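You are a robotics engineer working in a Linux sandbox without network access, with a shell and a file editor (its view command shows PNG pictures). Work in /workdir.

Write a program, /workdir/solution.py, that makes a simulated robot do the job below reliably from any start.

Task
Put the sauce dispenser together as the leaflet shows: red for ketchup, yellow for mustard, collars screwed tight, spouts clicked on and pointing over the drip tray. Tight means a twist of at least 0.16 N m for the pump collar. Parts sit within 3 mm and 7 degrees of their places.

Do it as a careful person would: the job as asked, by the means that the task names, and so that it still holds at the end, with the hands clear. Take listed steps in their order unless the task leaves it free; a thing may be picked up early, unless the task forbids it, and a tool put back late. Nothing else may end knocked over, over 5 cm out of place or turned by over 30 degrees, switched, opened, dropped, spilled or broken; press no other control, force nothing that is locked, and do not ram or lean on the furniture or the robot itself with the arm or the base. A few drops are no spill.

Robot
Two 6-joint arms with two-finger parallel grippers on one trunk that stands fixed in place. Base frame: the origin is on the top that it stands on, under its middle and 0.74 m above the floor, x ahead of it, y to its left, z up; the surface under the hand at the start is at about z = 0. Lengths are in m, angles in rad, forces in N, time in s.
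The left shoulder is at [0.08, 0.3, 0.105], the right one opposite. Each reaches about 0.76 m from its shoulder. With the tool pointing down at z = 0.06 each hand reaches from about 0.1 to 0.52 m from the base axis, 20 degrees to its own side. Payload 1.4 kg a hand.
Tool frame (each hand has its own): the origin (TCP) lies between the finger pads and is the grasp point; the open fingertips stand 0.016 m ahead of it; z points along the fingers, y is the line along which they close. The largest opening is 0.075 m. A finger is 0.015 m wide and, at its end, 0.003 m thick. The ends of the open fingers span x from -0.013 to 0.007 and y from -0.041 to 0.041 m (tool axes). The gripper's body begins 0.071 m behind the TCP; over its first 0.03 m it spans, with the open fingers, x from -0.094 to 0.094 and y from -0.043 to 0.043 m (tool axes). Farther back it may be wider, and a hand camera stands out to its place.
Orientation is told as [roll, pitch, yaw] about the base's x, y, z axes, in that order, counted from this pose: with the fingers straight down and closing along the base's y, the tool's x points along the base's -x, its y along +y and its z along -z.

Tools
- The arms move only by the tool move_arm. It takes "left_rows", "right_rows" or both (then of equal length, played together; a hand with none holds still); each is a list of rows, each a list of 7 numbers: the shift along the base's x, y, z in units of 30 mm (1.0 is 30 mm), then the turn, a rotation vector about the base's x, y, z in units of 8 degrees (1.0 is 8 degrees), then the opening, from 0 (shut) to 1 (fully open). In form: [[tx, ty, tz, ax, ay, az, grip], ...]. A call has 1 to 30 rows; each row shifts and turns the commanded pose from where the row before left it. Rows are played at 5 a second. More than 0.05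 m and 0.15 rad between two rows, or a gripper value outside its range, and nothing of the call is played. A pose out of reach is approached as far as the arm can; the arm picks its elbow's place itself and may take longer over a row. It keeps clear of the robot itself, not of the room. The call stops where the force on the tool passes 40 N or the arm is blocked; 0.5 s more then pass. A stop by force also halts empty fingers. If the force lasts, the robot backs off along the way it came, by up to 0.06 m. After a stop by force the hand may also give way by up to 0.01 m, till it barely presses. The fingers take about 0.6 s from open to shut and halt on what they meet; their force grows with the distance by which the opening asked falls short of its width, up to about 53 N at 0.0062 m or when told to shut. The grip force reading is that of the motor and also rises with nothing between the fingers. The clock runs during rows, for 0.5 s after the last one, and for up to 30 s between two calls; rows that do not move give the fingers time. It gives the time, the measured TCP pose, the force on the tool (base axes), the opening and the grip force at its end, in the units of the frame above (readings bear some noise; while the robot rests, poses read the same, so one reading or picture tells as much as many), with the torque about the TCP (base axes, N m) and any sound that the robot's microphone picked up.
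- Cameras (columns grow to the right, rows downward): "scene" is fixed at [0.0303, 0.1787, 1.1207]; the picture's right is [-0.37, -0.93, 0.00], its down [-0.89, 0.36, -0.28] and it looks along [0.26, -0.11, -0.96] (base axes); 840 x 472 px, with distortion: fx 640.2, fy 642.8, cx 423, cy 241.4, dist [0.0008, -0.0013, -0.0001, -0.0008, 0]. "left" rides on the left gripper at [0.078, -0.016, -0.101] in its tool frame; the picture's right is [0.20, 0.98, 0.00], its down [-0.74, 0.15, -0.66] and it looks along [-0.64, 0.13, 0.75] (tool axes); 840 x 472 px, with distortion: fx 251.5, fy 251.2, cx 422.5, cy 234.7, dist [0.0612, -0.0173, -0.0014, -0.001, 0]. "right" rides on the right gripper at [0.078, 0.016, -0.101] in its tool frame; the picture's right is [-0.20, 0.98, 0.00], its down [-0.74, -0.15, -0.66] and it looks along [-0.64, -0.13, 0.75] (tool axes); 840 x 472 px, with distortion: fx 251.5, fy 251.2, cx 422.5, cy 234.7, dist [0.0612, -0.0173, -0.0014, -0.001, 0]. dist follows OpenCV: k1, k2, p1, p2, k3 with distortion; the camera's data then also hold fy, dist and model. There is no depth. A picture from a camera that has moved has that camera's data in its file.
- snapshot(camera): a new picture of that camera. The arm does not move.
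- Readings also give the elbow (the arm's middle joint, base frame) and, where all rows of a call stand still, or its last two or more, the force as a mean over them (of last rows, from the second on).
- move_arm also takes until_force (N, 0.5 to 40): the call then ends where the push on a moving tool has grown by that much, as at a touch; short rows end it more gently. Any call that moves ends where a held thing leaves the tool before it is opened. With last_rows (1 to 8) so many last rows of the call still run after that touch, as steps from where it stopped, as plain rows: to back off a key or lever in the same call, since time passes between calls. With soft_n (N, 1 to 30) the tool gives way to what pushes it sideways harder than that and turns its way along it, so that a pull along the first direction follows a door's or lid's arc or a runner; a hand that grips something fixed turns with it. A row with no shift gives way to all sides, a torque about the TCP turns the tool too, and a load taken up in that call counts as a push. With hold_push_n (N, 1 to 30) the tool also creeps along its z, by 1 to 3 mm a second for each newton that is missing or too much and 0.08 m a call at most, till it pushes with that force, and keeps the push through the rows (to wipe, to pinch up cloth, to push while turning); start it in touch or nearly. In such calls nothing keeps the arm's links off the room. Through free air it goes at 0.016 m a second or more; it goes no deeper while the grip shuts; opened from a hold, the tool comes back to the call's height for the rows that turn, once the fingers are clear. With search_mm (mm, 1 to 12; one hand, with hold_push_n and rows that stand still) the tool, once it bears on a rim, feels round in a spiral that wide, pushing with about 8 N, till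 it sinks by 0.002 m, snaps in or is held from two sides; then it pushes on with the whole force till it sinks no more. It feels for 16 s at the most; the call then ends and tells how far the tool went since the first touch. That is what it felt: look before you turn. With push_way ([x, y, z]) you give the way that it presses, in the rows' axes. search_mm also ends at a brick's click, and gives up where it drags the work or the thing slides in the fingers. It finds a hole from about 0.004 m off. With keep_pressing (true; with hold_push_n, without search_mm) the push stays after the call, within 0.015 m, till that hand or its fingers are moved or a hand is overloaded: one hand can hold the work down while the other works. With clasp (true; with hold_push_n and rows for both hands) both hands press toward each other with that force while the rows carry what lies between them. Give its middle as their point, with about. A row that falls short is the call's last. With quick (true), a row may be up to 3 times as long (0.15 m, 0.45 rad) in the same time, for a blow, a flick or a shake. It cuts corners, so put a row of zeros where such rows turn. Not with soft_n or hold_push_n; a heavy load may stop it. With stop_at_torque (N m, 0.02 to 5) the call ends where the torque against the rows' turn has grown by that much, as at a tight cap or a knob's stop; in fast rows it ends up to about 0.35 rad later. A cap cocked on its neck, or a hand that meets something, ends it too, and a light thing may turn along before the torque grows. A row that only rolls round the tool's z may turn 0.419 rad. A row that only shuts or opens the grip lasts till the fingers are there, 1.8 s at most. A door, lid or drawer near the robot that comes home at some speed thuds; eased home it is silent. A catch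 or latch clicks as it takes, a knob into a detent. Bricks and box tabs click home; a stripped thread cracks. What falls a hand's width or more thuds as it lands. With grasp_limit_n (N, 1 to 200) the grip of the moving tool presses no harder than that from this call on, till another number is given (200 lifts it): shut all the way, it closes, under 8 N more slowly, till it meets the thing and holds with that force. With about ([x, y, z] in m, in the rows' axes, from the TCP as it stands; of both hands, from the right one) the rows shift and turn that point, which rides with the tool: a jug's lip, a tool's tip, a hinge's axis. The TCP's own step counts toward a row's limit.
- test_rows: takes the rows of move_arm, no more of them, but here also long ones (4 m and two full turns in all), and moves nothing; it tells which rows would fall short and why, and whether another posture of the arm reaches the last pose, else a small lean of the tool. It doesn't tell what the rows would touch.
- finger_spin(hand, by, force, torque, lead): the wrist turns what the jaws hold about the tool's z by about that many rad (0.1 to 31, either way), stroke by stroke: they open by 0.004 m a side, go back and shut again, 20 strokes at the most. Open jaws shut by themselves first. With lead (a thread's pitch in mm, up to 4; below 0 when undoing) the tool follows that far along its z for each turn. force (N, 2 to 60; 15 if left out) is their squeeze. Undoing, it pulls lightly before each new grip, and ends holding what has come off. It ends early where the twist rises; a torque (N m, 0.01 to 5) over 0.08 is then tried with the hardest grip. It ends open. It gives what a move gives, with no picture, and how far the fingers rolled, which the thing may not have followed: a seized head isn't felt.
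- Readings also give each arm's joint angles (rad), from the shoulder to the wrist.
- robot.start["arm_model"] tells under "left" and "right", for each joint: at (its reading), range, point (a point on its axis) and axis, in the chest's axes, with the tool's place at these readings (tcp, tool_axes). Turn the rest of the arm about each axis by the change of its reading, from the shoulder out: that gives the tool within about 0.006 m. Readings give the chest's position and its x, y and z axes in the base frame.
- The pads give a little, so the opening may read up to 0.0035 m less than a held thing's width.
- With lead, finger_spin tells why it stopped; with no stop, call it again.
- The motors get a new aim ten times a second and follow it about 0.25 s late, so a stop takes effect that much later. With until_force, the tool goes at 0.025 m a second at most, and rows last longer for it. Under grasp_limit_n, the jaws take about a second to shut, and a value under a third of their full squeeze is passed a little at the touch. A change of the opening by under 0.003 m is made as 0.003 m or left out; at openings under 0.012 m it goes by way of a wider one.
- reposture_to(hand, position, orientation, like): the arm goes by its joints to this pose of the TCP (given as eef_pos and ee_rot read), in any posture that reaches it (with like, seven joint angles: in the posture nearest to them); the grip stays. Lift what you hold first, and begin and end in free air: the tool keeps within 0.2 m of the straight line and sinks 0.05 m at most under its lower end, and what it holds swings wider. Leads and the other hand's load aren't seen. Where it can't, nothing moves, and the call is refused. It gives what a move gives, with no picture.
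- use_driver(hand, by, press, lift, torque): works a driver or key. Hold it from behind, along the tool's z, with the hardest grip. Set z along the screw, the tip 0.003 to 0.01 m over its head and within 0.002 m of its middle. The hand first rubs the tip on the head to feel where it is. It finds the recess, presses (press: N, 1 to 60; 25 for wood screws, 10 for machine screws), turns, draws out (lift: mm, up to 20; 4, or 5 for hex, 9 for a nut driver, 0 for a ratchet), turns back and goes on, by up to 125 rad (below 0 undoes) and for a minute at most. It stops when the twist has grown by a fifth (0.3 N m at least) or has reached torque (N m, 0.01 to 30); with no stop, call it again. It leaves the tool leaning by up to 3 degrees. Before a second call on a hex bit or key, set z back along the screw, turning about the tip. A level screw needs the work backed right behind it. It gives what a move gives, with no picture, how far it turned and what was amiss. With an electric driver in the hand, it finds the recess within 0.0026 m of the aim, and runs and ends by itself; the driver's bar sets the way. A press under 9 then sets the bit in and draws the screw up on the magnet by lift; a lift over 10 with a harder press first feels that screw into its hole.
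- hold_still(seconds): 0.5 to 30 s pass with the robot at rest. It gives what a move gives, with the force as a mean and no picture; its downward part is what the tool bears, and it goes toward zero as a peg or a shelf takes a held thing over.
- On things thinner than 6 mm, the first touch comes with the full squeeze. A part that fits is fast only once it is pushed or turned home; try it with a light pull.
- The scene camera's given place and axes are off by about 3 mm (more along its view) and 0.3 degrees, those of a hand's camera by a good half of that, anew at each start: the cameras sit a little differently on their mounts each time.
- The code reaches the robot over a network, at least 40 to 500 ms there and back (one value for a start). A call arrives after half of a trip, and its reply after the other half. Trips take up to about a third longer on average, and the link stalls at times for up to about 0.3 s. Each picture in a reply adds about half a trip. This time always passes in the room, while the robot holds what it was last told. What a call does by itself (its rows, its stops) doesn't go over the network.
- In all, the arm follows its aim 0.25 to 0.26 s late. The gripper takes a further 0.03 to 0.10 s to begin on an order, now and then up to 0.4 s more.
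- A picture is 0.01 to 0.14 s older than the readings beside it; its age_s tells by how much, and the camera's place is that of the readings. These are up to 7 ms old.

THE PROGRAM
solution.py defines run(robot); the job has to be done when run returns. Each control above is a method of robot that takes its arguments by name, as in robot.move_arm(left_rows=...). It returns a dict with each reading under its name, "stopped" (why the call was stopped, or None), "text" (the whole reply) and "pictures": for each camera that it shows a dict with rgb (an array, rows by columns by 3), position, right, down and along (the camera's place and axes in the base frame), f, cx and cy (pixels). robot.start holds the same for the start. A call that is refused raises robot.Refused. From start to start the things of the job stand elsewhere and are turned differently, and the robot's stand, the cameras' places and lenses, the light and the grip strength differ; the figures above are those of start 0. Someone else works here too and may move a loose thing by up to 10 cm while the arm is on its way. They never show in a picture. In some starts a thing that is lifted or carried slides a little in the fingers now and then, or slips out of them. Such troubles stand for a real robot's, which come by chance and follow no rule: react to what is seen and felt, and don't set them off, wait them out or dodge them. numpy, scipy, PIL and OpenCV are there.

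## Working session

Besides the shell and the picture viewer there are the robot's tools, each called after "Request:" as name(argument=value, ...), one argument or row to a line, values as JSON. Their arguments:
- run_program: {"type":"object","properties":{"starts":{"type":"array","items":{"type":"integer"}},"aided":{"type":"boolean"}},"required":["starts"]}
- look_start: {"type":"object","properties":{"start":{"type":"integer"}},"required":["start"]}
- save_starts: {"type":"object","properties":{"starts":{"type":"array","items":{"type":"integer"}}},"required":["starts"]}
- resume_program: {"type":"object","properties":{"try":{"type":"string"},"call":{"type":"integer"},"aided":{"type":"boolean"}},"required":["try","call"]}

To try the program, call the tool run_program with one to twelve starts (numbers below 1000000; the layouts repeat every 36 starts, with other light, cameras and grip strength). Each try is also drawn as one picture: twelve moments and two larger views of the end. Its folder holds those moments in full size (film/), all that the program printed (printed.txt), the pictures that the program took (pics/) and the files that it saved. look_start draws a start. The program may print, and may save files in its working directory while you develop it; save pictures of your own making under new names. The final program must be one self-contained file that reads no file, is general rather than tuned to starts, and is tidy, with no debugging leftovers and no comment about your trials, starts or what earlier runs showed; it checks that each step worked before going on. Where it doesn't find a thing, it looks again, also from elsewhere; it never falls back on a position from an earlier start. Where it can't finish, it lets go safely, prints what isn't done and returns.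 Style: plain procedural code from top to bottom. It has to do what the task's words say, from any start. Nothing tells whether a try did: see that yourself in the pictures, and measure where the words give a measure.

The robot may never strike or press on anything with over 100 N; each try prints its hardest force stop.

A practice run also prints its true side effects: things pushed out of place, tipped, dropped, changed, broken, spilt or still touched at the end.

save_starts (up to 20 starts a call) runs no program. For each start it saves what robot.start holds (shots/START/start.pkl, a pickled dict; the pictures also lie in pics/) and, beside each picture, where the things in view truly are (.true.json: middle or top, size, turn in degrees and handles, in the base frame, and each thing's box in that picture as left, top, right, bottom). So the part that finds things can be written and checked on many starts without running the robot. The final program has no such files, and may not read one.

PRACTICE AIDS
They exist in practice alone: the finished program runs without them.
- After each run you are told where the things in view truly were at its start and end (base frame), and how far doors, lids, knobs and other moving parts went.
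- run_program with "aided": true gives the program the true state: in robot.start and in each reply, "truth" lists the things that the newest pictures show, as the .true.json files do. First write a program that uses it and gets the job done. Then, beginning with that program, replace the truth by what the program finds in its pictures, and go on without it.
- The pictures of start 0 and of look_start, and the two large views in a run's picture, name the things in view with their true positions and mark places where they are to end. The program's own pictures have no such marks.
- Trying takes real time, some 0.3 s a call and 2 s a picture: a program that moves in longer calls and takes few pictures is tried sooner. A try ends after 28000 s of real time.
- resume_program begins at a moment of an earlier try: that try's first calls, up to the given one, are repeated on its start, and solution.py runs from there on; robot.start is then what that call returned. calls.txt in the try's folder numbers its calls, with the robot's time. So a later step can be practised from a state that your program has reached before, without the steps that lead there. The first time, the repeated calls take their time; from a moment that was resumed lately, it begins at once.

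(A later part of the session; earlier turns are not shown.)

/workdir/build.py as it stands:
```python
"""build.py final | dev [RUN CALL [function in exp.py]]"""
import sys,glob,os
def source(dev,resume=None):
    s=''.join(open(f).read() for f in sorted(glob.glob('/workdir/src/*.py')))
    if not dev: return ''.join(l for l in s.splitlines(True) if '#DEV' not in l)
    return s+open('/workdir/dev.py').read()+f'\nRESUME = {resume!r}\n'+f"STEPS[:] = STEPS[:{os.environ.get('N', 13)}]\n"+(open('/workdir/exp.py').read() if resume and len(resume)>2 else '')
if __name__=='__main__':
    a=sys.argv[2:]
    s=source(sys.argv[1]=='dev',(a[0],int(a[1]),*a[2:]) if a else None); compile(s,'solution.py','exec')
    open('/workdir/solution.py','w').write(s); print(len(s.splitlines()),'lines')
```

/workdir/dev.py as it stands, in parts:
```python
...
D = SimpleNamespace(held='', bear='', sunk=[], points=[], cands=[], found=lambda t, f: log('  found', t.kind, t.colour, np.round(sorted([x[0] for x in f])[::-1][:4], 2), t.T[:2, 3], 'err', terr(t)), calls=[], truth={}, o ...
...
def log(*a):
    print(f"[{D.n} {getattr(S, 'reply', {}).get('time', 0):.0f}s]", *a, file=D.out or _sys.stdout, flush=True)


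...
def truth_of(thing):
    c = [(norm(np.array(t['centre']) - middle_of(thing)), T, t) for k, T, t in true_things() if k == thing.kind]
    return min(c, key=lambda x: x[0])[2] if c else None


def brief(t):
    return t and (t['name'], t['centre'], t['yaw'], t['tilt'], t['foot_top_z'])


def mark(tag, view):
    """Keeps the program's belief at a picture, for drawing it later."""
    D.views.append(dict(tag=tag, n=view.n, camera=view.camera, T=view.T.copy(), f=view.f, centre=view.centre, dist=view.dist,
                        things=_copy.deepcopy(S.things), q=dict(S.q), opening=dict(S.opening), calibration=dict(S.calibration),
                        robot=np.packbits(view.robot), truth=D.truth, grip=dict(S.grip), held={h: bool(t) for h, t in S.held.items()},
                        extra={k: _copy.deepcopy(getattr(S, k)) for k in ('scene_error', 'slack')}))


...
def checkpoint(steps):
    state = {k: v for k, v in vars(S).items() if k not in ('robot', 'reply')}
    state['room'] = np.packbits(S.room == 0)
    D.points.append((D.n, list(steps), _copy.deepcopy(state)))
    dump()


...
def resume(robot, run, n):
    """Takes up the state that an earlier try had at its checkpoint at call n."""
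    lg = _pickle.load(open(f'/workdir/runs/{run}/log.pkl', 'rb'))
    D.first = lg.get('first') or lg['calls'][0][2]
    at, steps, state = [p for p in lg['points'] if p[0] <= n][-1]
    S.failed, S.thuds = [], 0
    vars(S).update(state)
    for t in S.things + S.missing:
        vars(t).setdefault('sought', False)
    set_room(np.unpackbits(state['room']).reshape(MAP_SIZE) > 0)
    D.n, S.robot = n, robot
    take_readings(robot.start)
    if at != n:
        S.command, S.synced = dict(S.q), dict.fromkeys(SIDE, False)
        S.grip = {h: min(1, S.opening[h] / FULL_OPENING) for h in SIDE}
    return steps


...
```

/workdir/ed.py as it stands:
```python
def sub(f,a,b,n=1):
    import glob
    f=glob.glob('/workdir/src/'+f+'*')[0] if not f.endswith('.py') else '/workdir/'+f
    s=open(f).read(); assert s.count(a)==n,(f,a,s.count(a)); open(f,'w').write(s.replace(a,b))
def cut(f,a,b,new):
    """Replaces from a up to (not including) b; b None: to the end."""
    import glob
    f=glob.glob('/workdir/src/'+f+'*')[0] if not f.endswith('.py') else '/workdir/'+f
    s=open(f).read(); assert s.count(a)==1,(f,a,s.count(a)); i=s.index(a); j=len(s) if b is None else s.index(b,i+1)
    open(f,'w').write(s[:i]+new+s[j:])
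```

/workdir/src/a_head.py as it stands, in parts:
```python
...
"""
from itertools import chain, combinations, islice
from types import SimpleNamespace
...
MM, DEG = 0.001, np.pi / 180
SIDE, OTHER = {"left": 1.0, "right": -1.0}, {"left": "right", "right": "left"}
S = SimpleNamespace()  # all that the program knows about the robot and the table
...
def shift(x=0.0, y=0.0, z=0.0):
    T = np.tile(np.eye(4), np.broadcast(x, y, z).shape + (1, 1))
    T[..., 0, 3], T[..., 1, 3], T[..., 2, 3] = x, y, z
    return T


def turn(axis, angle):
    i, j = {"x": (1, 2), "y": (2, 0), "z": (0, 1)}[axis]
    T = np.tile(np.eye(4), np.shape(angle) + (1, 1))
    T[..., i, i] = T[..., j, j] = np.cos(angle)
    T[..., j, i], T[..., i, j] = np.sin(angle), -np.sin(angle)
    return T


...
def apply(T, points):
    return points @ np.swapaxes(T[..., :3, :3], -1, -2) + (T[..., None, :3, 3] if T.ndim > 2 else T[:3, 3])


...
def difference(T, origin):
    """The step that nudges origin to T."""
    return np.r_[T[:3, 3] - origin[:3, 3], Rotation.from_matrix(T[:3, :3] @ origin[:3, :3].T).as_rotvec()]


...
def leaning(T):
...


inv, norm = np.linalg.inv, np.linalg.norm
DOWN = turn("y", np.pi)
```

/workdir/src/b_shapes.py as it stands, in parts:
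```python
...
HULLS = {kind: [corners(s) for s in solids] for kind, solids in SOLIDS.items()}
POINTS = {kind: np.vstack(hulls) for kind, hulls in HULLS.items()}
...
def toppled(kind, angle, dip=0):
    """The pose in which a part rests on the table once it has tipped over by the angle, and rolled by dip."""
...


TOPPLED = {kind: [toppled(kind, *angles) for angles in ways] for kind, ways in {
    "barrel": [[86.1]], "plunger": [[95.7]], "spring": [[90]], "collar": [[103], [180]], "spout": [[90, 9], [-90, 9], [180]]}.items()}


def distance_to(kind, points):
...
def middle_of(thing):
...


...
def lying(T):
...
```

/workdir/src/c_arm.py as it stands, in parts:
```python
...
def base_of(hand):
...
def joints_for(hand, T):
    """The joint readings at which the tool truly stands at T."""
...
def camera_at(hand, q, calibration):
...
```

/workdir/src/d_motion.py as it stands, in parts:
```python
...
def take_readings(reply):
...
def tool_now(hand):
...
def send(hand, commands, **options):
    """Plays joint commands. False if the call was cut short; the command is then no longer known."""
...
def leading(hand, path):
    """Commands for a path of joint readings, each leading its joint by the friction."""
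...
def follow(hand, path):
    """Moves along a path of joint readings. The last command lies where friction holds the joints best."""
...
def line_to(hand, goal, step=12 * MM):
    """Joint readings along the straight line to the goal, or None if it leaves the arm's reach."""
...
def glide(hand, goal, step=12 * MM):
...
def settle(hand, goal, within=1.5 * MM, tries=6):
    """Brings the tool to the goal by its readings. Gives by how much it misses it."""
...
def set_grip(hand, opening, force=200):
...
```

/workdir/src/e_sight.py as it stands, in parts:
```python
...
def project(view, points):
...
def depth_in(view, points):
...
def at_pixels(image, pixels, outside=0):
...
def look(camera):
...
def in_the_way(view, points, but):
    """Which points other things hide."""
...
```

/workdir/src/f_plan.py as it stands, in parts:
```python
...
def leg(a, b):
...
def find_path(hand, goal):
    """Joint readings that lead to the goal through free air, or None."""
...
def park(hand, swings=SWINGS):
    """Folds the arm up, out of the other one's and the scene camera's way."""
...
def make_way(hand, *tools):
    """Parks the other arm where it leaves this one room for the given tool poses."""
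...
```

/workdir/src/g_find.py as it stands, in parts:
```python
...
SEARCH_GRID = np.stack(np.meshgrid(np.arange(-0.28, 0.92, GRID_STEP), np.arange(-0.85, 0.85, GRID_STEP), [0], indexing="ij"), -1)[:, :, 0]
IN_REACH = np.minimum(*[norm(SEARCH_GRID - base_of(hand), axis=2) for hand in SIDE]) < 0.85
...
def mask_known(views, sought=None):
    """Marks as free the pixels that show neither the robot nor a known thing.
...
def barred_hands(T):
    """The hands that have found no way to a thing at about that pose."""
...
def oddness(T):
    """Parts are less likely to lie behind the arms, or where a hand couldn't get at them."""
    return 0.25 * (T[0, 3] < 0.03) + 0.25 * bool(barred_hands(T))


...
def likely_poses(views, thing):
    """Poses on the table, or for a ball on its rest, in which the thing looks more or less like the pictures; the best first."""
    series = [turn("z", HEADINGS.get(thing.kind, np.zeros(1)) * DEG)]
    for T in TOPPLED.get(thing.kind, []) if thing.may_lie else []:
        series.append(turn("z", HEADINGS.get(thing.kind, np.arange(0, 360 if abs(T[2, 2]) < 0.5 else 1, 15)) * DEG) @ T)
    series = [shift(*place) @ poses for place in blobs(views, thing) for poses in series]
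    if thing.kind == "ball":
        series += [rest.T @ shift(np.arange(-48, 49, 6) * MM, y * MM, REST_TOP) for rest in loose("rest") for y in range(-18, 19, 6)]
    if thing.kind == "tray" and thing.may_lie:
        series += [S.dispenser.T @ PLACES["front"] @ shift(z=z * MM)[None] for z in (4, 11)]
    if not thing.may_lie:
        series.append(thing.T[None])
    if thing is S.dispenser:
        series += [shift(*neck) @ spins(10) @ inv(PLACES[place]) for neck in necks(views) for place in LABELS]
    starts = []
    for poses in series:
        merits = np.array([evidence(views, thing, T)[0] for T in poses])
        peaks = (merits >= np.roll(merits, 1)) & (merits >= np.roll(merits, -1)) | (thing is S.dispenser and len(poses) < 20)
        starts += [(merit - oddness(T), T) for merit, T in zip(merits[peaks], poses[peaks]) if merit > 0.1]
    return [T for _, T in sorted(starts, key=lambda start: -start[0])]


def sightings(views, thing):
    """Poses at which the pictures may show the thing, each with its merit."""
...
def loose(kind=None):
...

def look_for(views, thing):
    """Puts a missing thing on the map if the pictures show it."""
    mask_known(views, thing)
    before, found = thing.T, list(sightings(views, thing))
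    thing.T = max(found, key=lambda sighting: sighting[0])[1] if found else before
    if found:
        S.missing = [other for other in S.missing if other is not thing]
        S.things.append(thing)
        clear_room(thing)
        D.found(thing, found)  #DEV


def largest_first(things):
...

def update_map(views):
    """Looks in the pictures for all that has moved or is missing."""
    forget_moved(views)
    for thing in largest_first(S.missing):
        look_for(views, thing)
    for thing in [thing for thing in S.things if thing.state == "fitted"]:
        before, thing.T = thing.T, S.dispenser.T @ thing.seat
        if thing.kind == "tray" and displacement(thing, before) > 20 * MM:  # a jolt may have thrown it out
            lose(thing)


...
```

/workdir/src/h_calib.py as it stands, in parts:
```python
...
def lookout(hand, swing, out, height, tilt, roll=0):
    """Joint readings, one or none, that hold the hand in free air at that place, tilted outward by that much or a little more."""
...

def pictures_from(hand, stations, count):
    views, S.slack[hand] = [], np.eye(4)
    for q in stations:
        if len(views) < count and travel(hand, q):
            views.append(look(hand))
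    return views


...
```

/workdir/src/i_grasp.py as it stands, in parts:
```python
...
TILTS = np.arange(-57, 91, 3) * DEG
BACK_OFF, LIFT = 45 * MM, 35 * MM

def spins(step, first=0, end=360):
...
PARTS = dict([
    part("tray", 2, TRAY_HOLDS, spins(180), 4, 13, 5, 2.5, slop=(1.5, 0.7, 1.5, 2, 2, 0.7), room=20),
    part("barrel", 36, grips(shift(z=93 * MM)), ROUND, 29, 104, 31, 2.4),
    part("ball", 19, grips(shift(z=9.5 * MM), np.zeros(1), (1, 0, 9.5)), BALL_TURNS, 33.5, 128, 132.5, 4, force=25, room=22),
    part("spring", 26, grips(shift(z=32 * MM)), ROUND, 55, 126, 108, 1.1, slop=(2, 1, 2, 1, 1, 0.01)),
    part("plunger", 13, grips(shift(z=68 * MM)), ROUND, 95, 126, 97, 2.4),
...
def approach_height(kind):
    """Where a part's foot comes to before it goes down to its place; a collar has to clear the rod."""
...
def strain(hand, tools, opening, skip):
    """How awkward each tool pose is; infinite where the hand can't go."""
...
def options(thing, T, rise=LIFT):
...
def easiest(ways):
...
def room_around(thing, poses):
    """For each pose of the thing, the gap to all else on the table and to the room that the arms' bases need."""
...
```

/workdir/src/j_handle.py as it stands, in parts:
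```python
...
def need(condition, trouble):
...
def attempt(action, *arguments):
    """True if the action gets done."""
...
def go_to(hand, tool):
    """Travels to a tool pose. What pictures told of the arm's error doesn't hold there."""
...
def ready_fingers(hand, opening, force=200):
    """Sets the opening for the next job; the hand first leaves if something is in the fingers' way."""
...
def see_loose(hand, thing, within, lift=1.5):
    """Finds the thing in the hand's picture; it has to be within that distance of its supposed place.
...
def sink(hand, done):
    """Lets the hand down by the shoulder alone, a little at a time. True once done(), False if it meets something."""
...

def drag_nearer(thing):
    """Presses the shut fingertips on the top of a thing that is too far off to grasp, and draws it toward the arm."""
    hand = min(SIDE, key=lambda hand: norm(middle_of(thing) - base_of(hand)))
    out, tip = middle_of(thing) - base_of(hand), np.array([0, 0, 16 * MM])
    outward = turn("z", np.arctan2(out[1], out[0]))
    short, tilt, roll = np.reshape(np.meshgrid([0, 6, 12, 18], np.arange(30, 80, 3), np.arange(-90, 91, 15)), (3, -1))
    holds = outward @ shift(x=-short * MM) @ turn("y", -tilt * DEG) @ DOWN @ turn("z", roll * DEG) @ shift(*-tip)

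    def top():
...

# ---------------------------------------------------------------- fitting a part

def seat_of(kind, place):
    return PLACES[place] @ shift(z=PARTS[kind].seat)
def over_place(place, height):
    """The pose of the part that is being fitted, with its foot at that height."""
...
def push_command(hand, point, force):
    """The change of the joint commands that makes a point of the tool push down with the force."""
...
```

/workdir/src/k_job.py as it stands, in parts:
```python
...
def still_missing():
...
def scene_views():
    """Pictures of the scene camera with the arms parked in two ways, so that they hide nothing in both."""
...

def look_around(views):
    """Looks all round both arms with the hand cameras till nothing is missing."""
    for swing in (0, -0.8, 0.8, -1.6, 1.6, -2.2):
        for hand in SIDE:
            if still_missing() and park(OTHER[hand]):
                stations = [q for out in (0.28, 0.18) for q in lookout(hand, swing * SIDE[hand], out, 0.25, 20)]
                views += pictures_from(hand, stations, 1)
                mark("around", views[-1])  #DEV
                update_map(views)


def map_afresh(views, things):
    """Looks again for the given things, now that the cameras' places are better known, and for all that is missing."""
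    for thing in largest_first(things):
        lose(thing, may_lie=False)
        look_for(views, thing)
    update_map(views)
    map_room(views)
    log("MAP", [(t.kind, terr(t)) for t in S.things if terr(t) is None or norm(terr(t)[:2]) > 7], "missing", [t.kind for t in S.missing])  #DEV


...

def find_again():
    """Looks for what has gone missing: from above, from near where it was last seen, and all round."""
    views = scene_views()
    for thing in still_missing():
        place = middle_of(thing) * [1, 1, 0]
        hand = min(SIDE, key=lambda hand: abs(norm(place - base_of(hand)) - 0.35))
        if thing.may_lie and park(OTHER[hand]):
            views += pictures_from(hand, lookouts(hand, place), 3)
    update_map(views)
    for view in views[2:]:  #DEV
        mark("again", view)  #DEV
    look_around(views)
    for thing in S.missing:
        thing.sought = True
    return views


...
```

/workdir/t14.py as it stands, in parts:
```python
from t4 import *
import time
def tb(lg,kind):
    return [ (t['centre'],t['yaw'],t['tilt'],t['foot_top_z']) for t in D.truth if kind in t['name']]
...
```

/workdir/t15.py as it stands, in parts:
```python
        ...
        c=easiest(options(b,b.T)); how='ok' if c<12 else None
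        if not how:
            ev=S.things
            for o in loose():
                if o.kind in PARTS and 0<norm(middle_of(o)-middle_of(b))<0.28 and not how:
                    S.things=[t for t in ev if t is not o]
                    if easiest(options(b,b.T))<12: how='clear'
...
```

```bash
cd /workdir && cat > e.py <<'E'
from ed import *
cut('j_','def drag_nearer(thing):','\n\n# ---------------------------------------------------------------- fitting a part','''def drag(thing):
    """Presses the shut fingertips on the top of a thing that no hand can grasp, and draws it to a better place."""
    cost, hand, hold, pull = plan_drag(thing)
    need(np.isfinite(cost), f"no hand can reach the {thing.kind}")
    log("DRAG", thing.kind, hand, round(cost, 1), pull, "tilt", round(np.arccos(-hold[2, 2]) / DEG), brief(truth_of(thing)))  #DEV
    make_way(hand, top_of(thing) @ hold)
    ready_fingers(hand, 0, 12)
    go_to(hand, shift(z=LIFT) @ top_of(thing) @ hold)
    see_loose(hand, thing, 20 * MM)
    top = top_of(thing)
    settle(hand, shift(z=8 * MM) @ top @ hold, 2 * MM)
    D.sunk = []  #DEV
    need(not sink(hand, lambda: (tool_now(hand) @ inv(hold))[2, 3] < top[2, 3] - 12 * MM), f"the fingers missed the {thing.kind}")
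    log("  on top", D.sunk, difference(tool_now(hand) @ inv(hold), top)[:3] / MM)  #DEV
    path = line_to(hand, shift(*pull) @ tool_now(hand), 5 * MM)
    need(path is not None, f"no hand can reach the {thing.kind}")
    send(hand, leading(hand, path) + push_command(hand, FINGERTIP, 3))
    glide(hand, shift(z=LIFT) @ tool_now(hand))
    log("  dragged", S.reply[hand + "_force"], brief(look(hand) and truth_of(thing)))  #DEV
    thing.T = shift(*pull) @ thing.T
''')
sub('k_','drag_nearer','drag')
sub('i_','BACK_OFF, LIFT = 45 * MM, 35 * MM','BACK_OFF, LIFT, FINGERTIP = 45 * MM, 35 * MM, np.array([0, 0, 16 * MM])')
open('src/i_grasp.py','a').write('''

def top_of(thing):
    """An upright frame on the top of the thing; of a spout, on that of its cap."""
    points = apply(thing.T, HULLS["spout"][0] if thing.kind == "spout" else POINTS[thing.kind])
    middle = points.mean(0) if thing.kind == "spout" else middle_of(thing)
    return shift(*middle[:2], points[:, 2].max())


def plan_drag(thing):
    """The best way to draw the thing over the table: its cost, the hand, the tool's pose on top_of() the thing, and the pull."""
    top, axis, plans = top_of(thing), thing.T[:3, 2], [(np.inf, None, None, None)]
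    pulls = (turn("z", np.arctan2(axis[1], axis[0])) @ spins(30) @ shift(x=np.array([0.06, 0.11]))[:, None])[..., :3, 3].reshape(-1, 3)
    room = np.array([room_around(thing, shift(*(share * pulls).T) @ thing.T) for share in (0, 0.2, 0.4, 0.7, 1)])
    pulls = pulls[room.min(0) > min(room[0, 0], 3 * MM) - 3 * MM]
    grasps = [min(easiest(options(thing, shift(*pull) @ thing.T)), 20) for pull in pulls]
    short, tilt, roll = np.reshape(np.meshgrid([0, 6, 12], np.arange(0, 80, 4), np.arange(-90, 91, 22.5)), (3, -1))
    for hand in SIDE:
        out = top[:3, 3] - base_of(hand)
        holds = turn("z", np.arctan2(out[1], out[0])) @ shift(x=-short * MM) @ turn("y", -tilt * DEG) @ DOWN @ turn("z", roll * DEG)
        holds = holds @ shift(*-FINGERTIP)
        at_start = sum(strain(hand, shift(z=z) @ top @ holds, 0, thing) for z in (0, LIFT)) + 0.3 * short + 0.05 * tilt
        for pull, grasp in zip(pulls, grasps):
            costs = at_start + sum(strain(hand, shift(*share * pull) @ top @ holds, 0, thing) for share in (0.5, 1))
            rolling = lying(thing.T) * (thing.kind != "spout") * norm(np.cross(axis, pull / norm(pull)))
            plans.append((costs.min() / 2 + grasp + 8 * rolling + 20 * max(norm(out + pull), 0.4), hand, holds[costs.argmin()], pull))
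    return min(plans, key=lambda plan: plan[0])
''')
sub('t15.py',"if not how:\n            T=b.T","""if not how:
            t0=time.time(); cost,hand,hold,pull=plan_drag(b); out+=f' [{p[0]:.2f} {p[1]:.2f} lean {leaning(b.T)/DEG:.0f} c {c:.0f} drag {cost:.0f}'+(f' -> {easiest(options(b,shift(*pull)@b.T)):.0f}' if hand else '')+']'
            how='drag' if hand and easiest(options(b,shift(*pull)@b.T))<12 else None
        if 0:
            T=b.T""")
sub('t15.py','from t4','import time\nfrom t4')
E
python3 e.py; (python3 t15.py spring 0; python3 t15.py collar 0; python3 t15.py plunger 1) > v/o1.txt & (python3 t15.py spout 1) > v/o2.txt; wait; cat v/o1.txt v/o2.txt | grep -v "^runs[^(]*$" | sed 's/ \.//g'
```

```text
runs/050_start120  [0.51 0.19 lean 90 c inf drag 17 -> 2] drag(0) [0.54 0.08 lean 90 c inf drag 23 -> 6] drag(30)
runs/050_start124  [0.53 0.08 lean 90 c inf drag 20 -> 1] drag(52) [0.51 -0.04 lean 90 c inf drag 19 -> 1] drag(33) [0.57 -0.06 lean 90 c inf drag 19 -> 1] drag(13) [0.48 -0.06 lean 90 c inf drag 17 -> 1] drag(5)
runs/050_start126  [0.47 0.08 lean 90 c inf drag 15 -> 1] drag(1)
runs/050_start128  [0.51 0.08 lean 90 c inf drag 21 -> 1] drag(34) [0.56 0.22 lean 90 c inf drag 16 -> 1] drag(12) [0.48 0.13 lean 90 c inf drag 23 -> 1] drag(3) [0.52 0.12 lean 90 c inf drag 22 -> 1] drag(17) [0.55 0.10 lean 90 c inf drag 23 -> 2] drag(30)
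runs/051_start136  [0.58 0.08 lean 90 c inf drag 19 -> 1] drag(14) [0.55 -0.06 lean 90 c inf drag 15 -> 1] drag(1)
spring Counter({'ok': 94, 'drag': 14})
runs/050_start128  [0.55 0.18 lean 103 c inf drag 21 -> 1] drag(32) [0.49 0.19 lean 180 c inf drag 19 -> 1] drag(7) [0.49 0.09 lean 180 c inf drag 21 -> 2] drag(9)
collar Counter({'ok': 105, 'drag': 3})
runs/050_start123  [0.18 -0.26 lean 96 c inf drag 14 -> 2] drag(7)
runs/050_start125  [0.48 -0.01 lean 96 c inf drag 23 -> 4] drag(1) [0.52 -0.01 lean 96 c inf drag 30 -> 11] drag(42) [0.55 -0.05 lean 96 c inf drag 34 -> inf] None(10) [0.51 0.07 lean 96 c inf drag 20 -> 1] drag(29)
runs/051_start133  [0.52 0.02 lean 96 c inf drag 34 -> inf] None(13)
plunger Counter({'ok': 102, 'drag': 4, None: 2})
runs/050_start121  [0.21 0.26 lean 90 c inf drag 10 -> 2] drag(16) [0.22 0.16 lean 90 c inf drag 9 -> 1] drag(49) [0.29 0.36 lean 90 c inf drag 9 -> 1] drag(15) [0.23 0.36 lean 90 c inf drag 9 -> 1] drag(41) [0.14 0.22 lean 90 c inf drag 11 -> 1] drag(15) [0.19 0.28 lean 90 c inf drag 10 -> 1] drag(34) [0.24 0.22 lean 90 c inf drag 10 -> 1] drag(9)
runs/050_start123  [0.19 -0.18 lean 90 c inf drag 10 -> 1] drag(1) [0.11 0.01 lean 90 c inf drag 10 -> 1] drag(60) [0.08 0.09 lean 90 c inf drag 10 -> 1] drag(60)
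runs/050_start125  [0.25 0.17 lean 90 c inf drag 9 -> 1] drag(35)
runs/050_start127  [0.53 0.07 lean 90 c inf drag 31 -> inf] None(4) [0.46 -0.08 lean 90 c inf drag 10 -> 1] drag(7) [0.48 0.02 lean 90 c inf drag 13 -> 1] drag(9) [0.46 0.06 lean 180 c inf drag 19 -> 7] drag(5)
runs/051_start129  [0.26 0.26 lean 90 c inf drag 9 -> 1] drag(60) [0.39 0.21 lean 90 c inf drag 10 -> 1] drag(3) [0.19 0.25 lean 90 c inf drag 10 -> 1] drag(39) [0.38 0.20 lean 180 c inf drag 10 -> 0] drag(1)
runs/051_start133  [0.60 0.11 lean 180 c inf drag 25 -> 10] drag(39) [0.57 0.08 lean 90 c inf drag 18 -> 4] drag(13) [0.53 0.02 lean 90 c inf drag 33 -> inf] None(5) [0.70 0.08 lean 90 c inf drag 35 -> inf] None(2) [0.61 0.08 lean 90 c inf drag 17 -> 1] drag(57) [0.56 -0.06 lean 180 c inf drag 13 -> 1] drag(7) [0.63 0.05 lean 90 c inf drag 18 -> 4] drag(20) clear(23) [0.54 0.19 lean 180 c inf drag 14 -> 1] drag(5)
runs/051_start135  [0.21 0.33 lean 90 c inf drag 9 -> 1] drag(55)
runs/051_start137  [0.18 0.26 lean 180 c inf drag 9 -> 0] drag(33)
spout Counter({'ok': 78, 'drag': 26, None: 3, 'clear': 1})
```

```bash
cd /workdir && cat > e.py <<'E'
from ed import *
cut('k_','def look_around(views):','def map_afresh','''def look_around(views):
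    """Takes pictures with the hand cameras, a few at a time, till all that is missing shows clearly."""
    stations = telling_lookouts(views)
    for _ in range(5):
        if not still_missing():
            return
        for hand, q in islice(stations, 3):
            if park(OTHER[hand]):
                views += pictures_from(hand, [q], 1)
                mark("around", views[-1])  #DEV
        update_map(views, 1.0)
    update_map(views)


''')
cut('k_','def find_again():','    for thing in S.missing:\n        thing.sought','''def find_again():
    """Looks for what has gone missing, from above and from close by."""
    views = scene_views()
    look_around(views)
''')
sub('h_','''def pictures_from(hand''','''def in_sight(view, points):
    """For each point, how well the picture shows it, from 0 to 1."""
    shown = (depth_in(view, points) > 0.02) & at_pixels(~view.robot, project(view, points), False)
    shown[shown] = ~in_the_way(view, points[shown], None)
    return shown * np.minimum(view.f[0] / norm(points - view.T[:3, 3], axis=1) / 700, 1) ** 2


def telling_lookouts(views):
    """Hands and joint readings, one by one, that best show what the pictures so far don't; first of all where a part was lost."""
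    points, stations = SEARCH_GRID[::5, ::5][IN_REACH[::5, ::5]] + [0, 0, 0.012], []
    centres = [(middle_of(thing), 0.15, 10) for thing in S.missing if thing.may_lie] + [(np.array([0.35, 0, 0]), 0.4, 1)]
    interest = sum(weight * np.exp(-(norm(points - centre, axis=1) / spread) ** 2) for centre, spread, weight in centres) + 0.03
    for view in views:
        interest *= 1 - 0.8 * in_sight(view, points)
    for hand in SIDE:
        view, S.slack[hand] = look(hand), np.eye(4)
        for swing, out, roll in product(np.arange(-2.4, 2.5, 0.3), (0.18, 0.28, 0.36, 0.44), (-80, 0, 80)):
            for q in lookout(hand, swing, out, 0.23, 5, roll) if out < 0.3 or abs(swing) < 1.3 else []:
                view.T = camera_at(hand, q, S.calibration[hand])
                stations.append((hand, q, in_sight(view, points)))
    while stations:
        hand, q, shown = stations.pop(np.argmax([shown @ interest for _, _, shown in stations]))
        interest *= 1 - 0.8 * shown
        yield hand, q


def pictures_from(hand''')
sub('a_','chain, combinations, islice','chain, combinations, islice, product')
sub('g_','''def look_for(views, thing):
    """Puts a missing thing on the map if the pictures show it."""
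    mask_known(views, thing)
    before, found = thing.T, list(sightings(views, thing))''','''def look_for(views, thing, least_merit=0):
    """Puts a missing thing on the map if the pictures show it."""
    mask_known(views, thing)
    before, found = thing.T, [sighting for sighting in sightings(views, thing) if sighting[0] > least_merit]''')
sub('g_','def update_map(views):','def update_map(views, least_merit=0):')
sub('g_','''    for thing in largest_first(S.missing):
        look_for(views, thing)''','''    for thing in largest_first(S.missing):
        look_for(views, thing, least_merit)''')
E
python3 e.py; sed -n '/^def refit/,$p' src/e_sight.py; sed -n '/^def refine/,/^def refit/p' src/e_sight.py | head -50; cat exp.py | head -60
```

```text
def refit(view, things, frame, doubt, start, enough=0.65, reaches=(7, 4, 2, 2)):
    """refine(), but where the fit is poor it is tried again from other starts."""
    fits = [refine(view, things, frame, doubt, start, reaches)]
    if fits[0][1] < enough:
        fits += [refine(view, things, frame, np.multiply(doubt, 2), other, reaches) for other in likely_starts(view, things, frame, doubt)]
        log("    refit", things[0].kind, np.round([fit[1] for fit in fits], 2))  #DEV
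    best = max(fits, key=lambda fit: fit[1])
    return best if best[1] > fits[0][1] + 0.05 else fits[0]


def fit_near(view, thing, nominal, frame, doubt, enough=0.55):
    """Fits the thing to the picture, from where it is believed to be and drawn toward the nominal pose."""
    start = difference(thing.T @ inv(nominal) @ frame, frame)
    thing.T = nominal
    motion, match = refit(view, [thing], frame, doubt, start, enough)
    thing.T = motion @ nominal
    return match
def refine(view, things, frame, doubt, start=np.zeros(6), reaches=(5, 3, 2, 2)):
    """The motion that lays the things, moved as one, over the picture's edges.

    doubt is the spread of its shift (mm) and turn (degrees) in the frame's axes, about the
    frame's origin. Also gives the share of the expected edges that the picture then confirms.
    """
    axes = np.kron(np.eye(2), frame[:3, :3])
    swell = SWELL.get(things[0].kind, 0.25)
    belief = block_diag(axes @ np.diag(np.multiply(doubt, [MM] * 3 + [DEG] * 3) ** -2) @ axes.T, swell ** -2)
    moved, x, match = SimpleNamespace(**vars(view)), np.array(start), 0.0
    for reach in reaches:
        moved.T = frame @ inv(nudged(frame, x)) @ view.T
        terms = all_edges(moved, things, frame[:3, 3], reach)
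        if not terms:
            break
        J, step = np.c_[terms.J, np.ones(len(terms.J))], np.zeros(7)
        for _ in range(4):
            weighted = J.T * robust(terms, terms.offsets - J @ step, reach) * TRUST
            step = np.linalg.solve(weighted @ J + belief, weighted @ terms.offsets - belief @ np.r_[x, 0])
        terms.offsets -= np.clip(step[6], -2 * swell, 2 * swell)
        x, match = x + step[:6], confirmed([terms])
    return nudged(frame, x) @ inv(frame), match


def likely_starts(view, things, frame, doubt):
    """Of many motions within about twice the doubt, some unlike ones that lay the things over edges."""
    points, rate = edge_scorer(view, things)
    spread = np.where(np.greater(doubt, 1), doubt, 0) * ([2 * MM] * 3 + [2 * DEG] * 3)
    steps = np.random.default_rng(0).normal(size=(4000, 6)) * spread @ np.kron(np.eye(2), frame[:3, :3].T)

    def pixels_after(steps):
        return project(view, points + steps[:, None, :3] + np.cross(steps[:, None, 3:], points - frame[:3, 3]))

    merits = np.concatenate([rate(pixels_after(some)) for some in np.split(steps, 20)])
    steps = steps[np.argsort(-merits)[:150 if len(points) else 0]]
    pixels, chosen = pixels_after(steps), []
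    for k in range(len(steps)):
        if len(chosen) < 8 and all(norm(pixels[k] - pixels[other], axis=1).mean() > 5 for other in chosen):
            chosen.append(k)
    return steps[chosen]


def refit(view, things, frame, doubt, start, enough=0.65, reaches=(7, 4, 2, 2)):


def few(steps, n=2):
    for _ in range(n):
        if carry_out(*steps[0]):
            steps.pop(0)
            checkpoint(steps)
    print('left', len(steps))


def one(steps):
    few(steps, 1)
```

```bash
cd /workdir && cat > e.py <<'E'
from ed import *
sub('b_','''"spout": [[90, 9], [-90, 9], [180]]}.items()}
''','''"spout": [[90, 9], [-90, 9], [180]]}.items()}
PROPPED = {kind: [toppled(kind, angle) for angle in (60, 114)] for kind in ("barrel", "plunger")}  # with one end on something else
''')
sub('g_','for T in TOPPLED.get(thing.kind, []) if thing.may_lie else []:','for T in TOPPLED.get(thing.kind, []) + PROPPED.get(thing.kind, []) if thing.may_lie else []:')
sub('g_','''    """Parts are less likely to lie behind the arms, or where a hand couldn't get at them."""
    return 0.25 * (T[0, 3] < 0.03) + 0.25 * bool(barred_hands(T))''','''    """Parts are less likely to lie behind the arms, where a hand couldn't get at them, or propped up."""
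    return 0.25 * (T[0, 3] < 0.03) + 0.25 * bool(barred_hands(T)) + 0.12 * (0.3 < abs(T[2, 2]) < 0.9)''')
sub('build.py',"if resume and len(resume)>2 else '')","if resume and len(resume)>2 or os.environ.get('X') else '')+os.environ.get('X','')+'\\n'")
sub('dev.py',"S.failed, S.thuds = [], 0","S.failed, S.thuds, S.barred = [], 0, []")
open('exp.py','a').write('''

def drop_once(rng, place):
    hand = next(h for h in SIDE if S.held[h]); thing = S.held[hand]
    S.slack[hand] = np.eye(4); take_readings(S.reply)
    goal = joints_for(hand, over_place(place, approach_height(thing.kind)) @ inv(thing.in_hand))
    path = find_path(hand, goal)
    if path is not None:
        qs = np.vstack([leg(a, b) for a, b in zip([S.q[hand]] + path, path)])
        k = int(len(qs) * rng.uniform(0.1, 0.85))
        follow(hand, list(qs[1:k + 2:2]))
    log('DROP', thing.kind, thing.T[:3, 3])
    set_grip(hand, PARTS[thing.kind].wide); S.robot.hold_still(seconds=1); set_grip(hand, 0)
    look('scene'); log('  lies', brief(truth_of(thing)))
    attempt(recover)


def fetch(kind, place):
    S.failed = []
    for k in range(8):
        S.plan = None
        if attempt(bring, kind, place):
            return True
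        S.failed += [S.plan] if S.plan else []
        attempt(recover)
    return False


def drop_tests(kinds, others, count=2):
    def test(*_):
        rng = np.random.default_rng(int(abs(S.home['left'].sum()) * 1e6))
        for kind in kinds + list(rng.choice(others, 1 if others else 0)):
            kind = str(kind)
            place = 'front' if kind == 'tray' else str(rng.choice(['red', 'yellow']))
            for t in loose(kind):
                if t.colour is None and len(loose(kind)) > 1:
                    t.colour = None
            ok = fetch(kind, place)
            for _ in range(count):
                if ok:
                    part = S.plan.thing
                    hidden = [t for t in loose(kind) if t.colour is None]
                    for t in hidden: t.state = 'spare'
                    drop_once(rng, place); n = D.n
                    ok = fetch(kind, place)
                    for t in hidden: t.state = 'loose'
                    log('RESULT', kind, 'ok' if ok else 'FAILED', D.n - n); print(kind, ok, D.n - n)
                    checkpoint([])
            attempt(recover)
            if not ok:
                S.missing = [t for t in S.missing if t.kind != kind]
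        return False
    return test
''')
E
python3 e.py; X="carry_out=drop_tests(['barrel','spout'],['plunger','spring','collar'])" python3 build.py dev
```

```text
2867 lines
```

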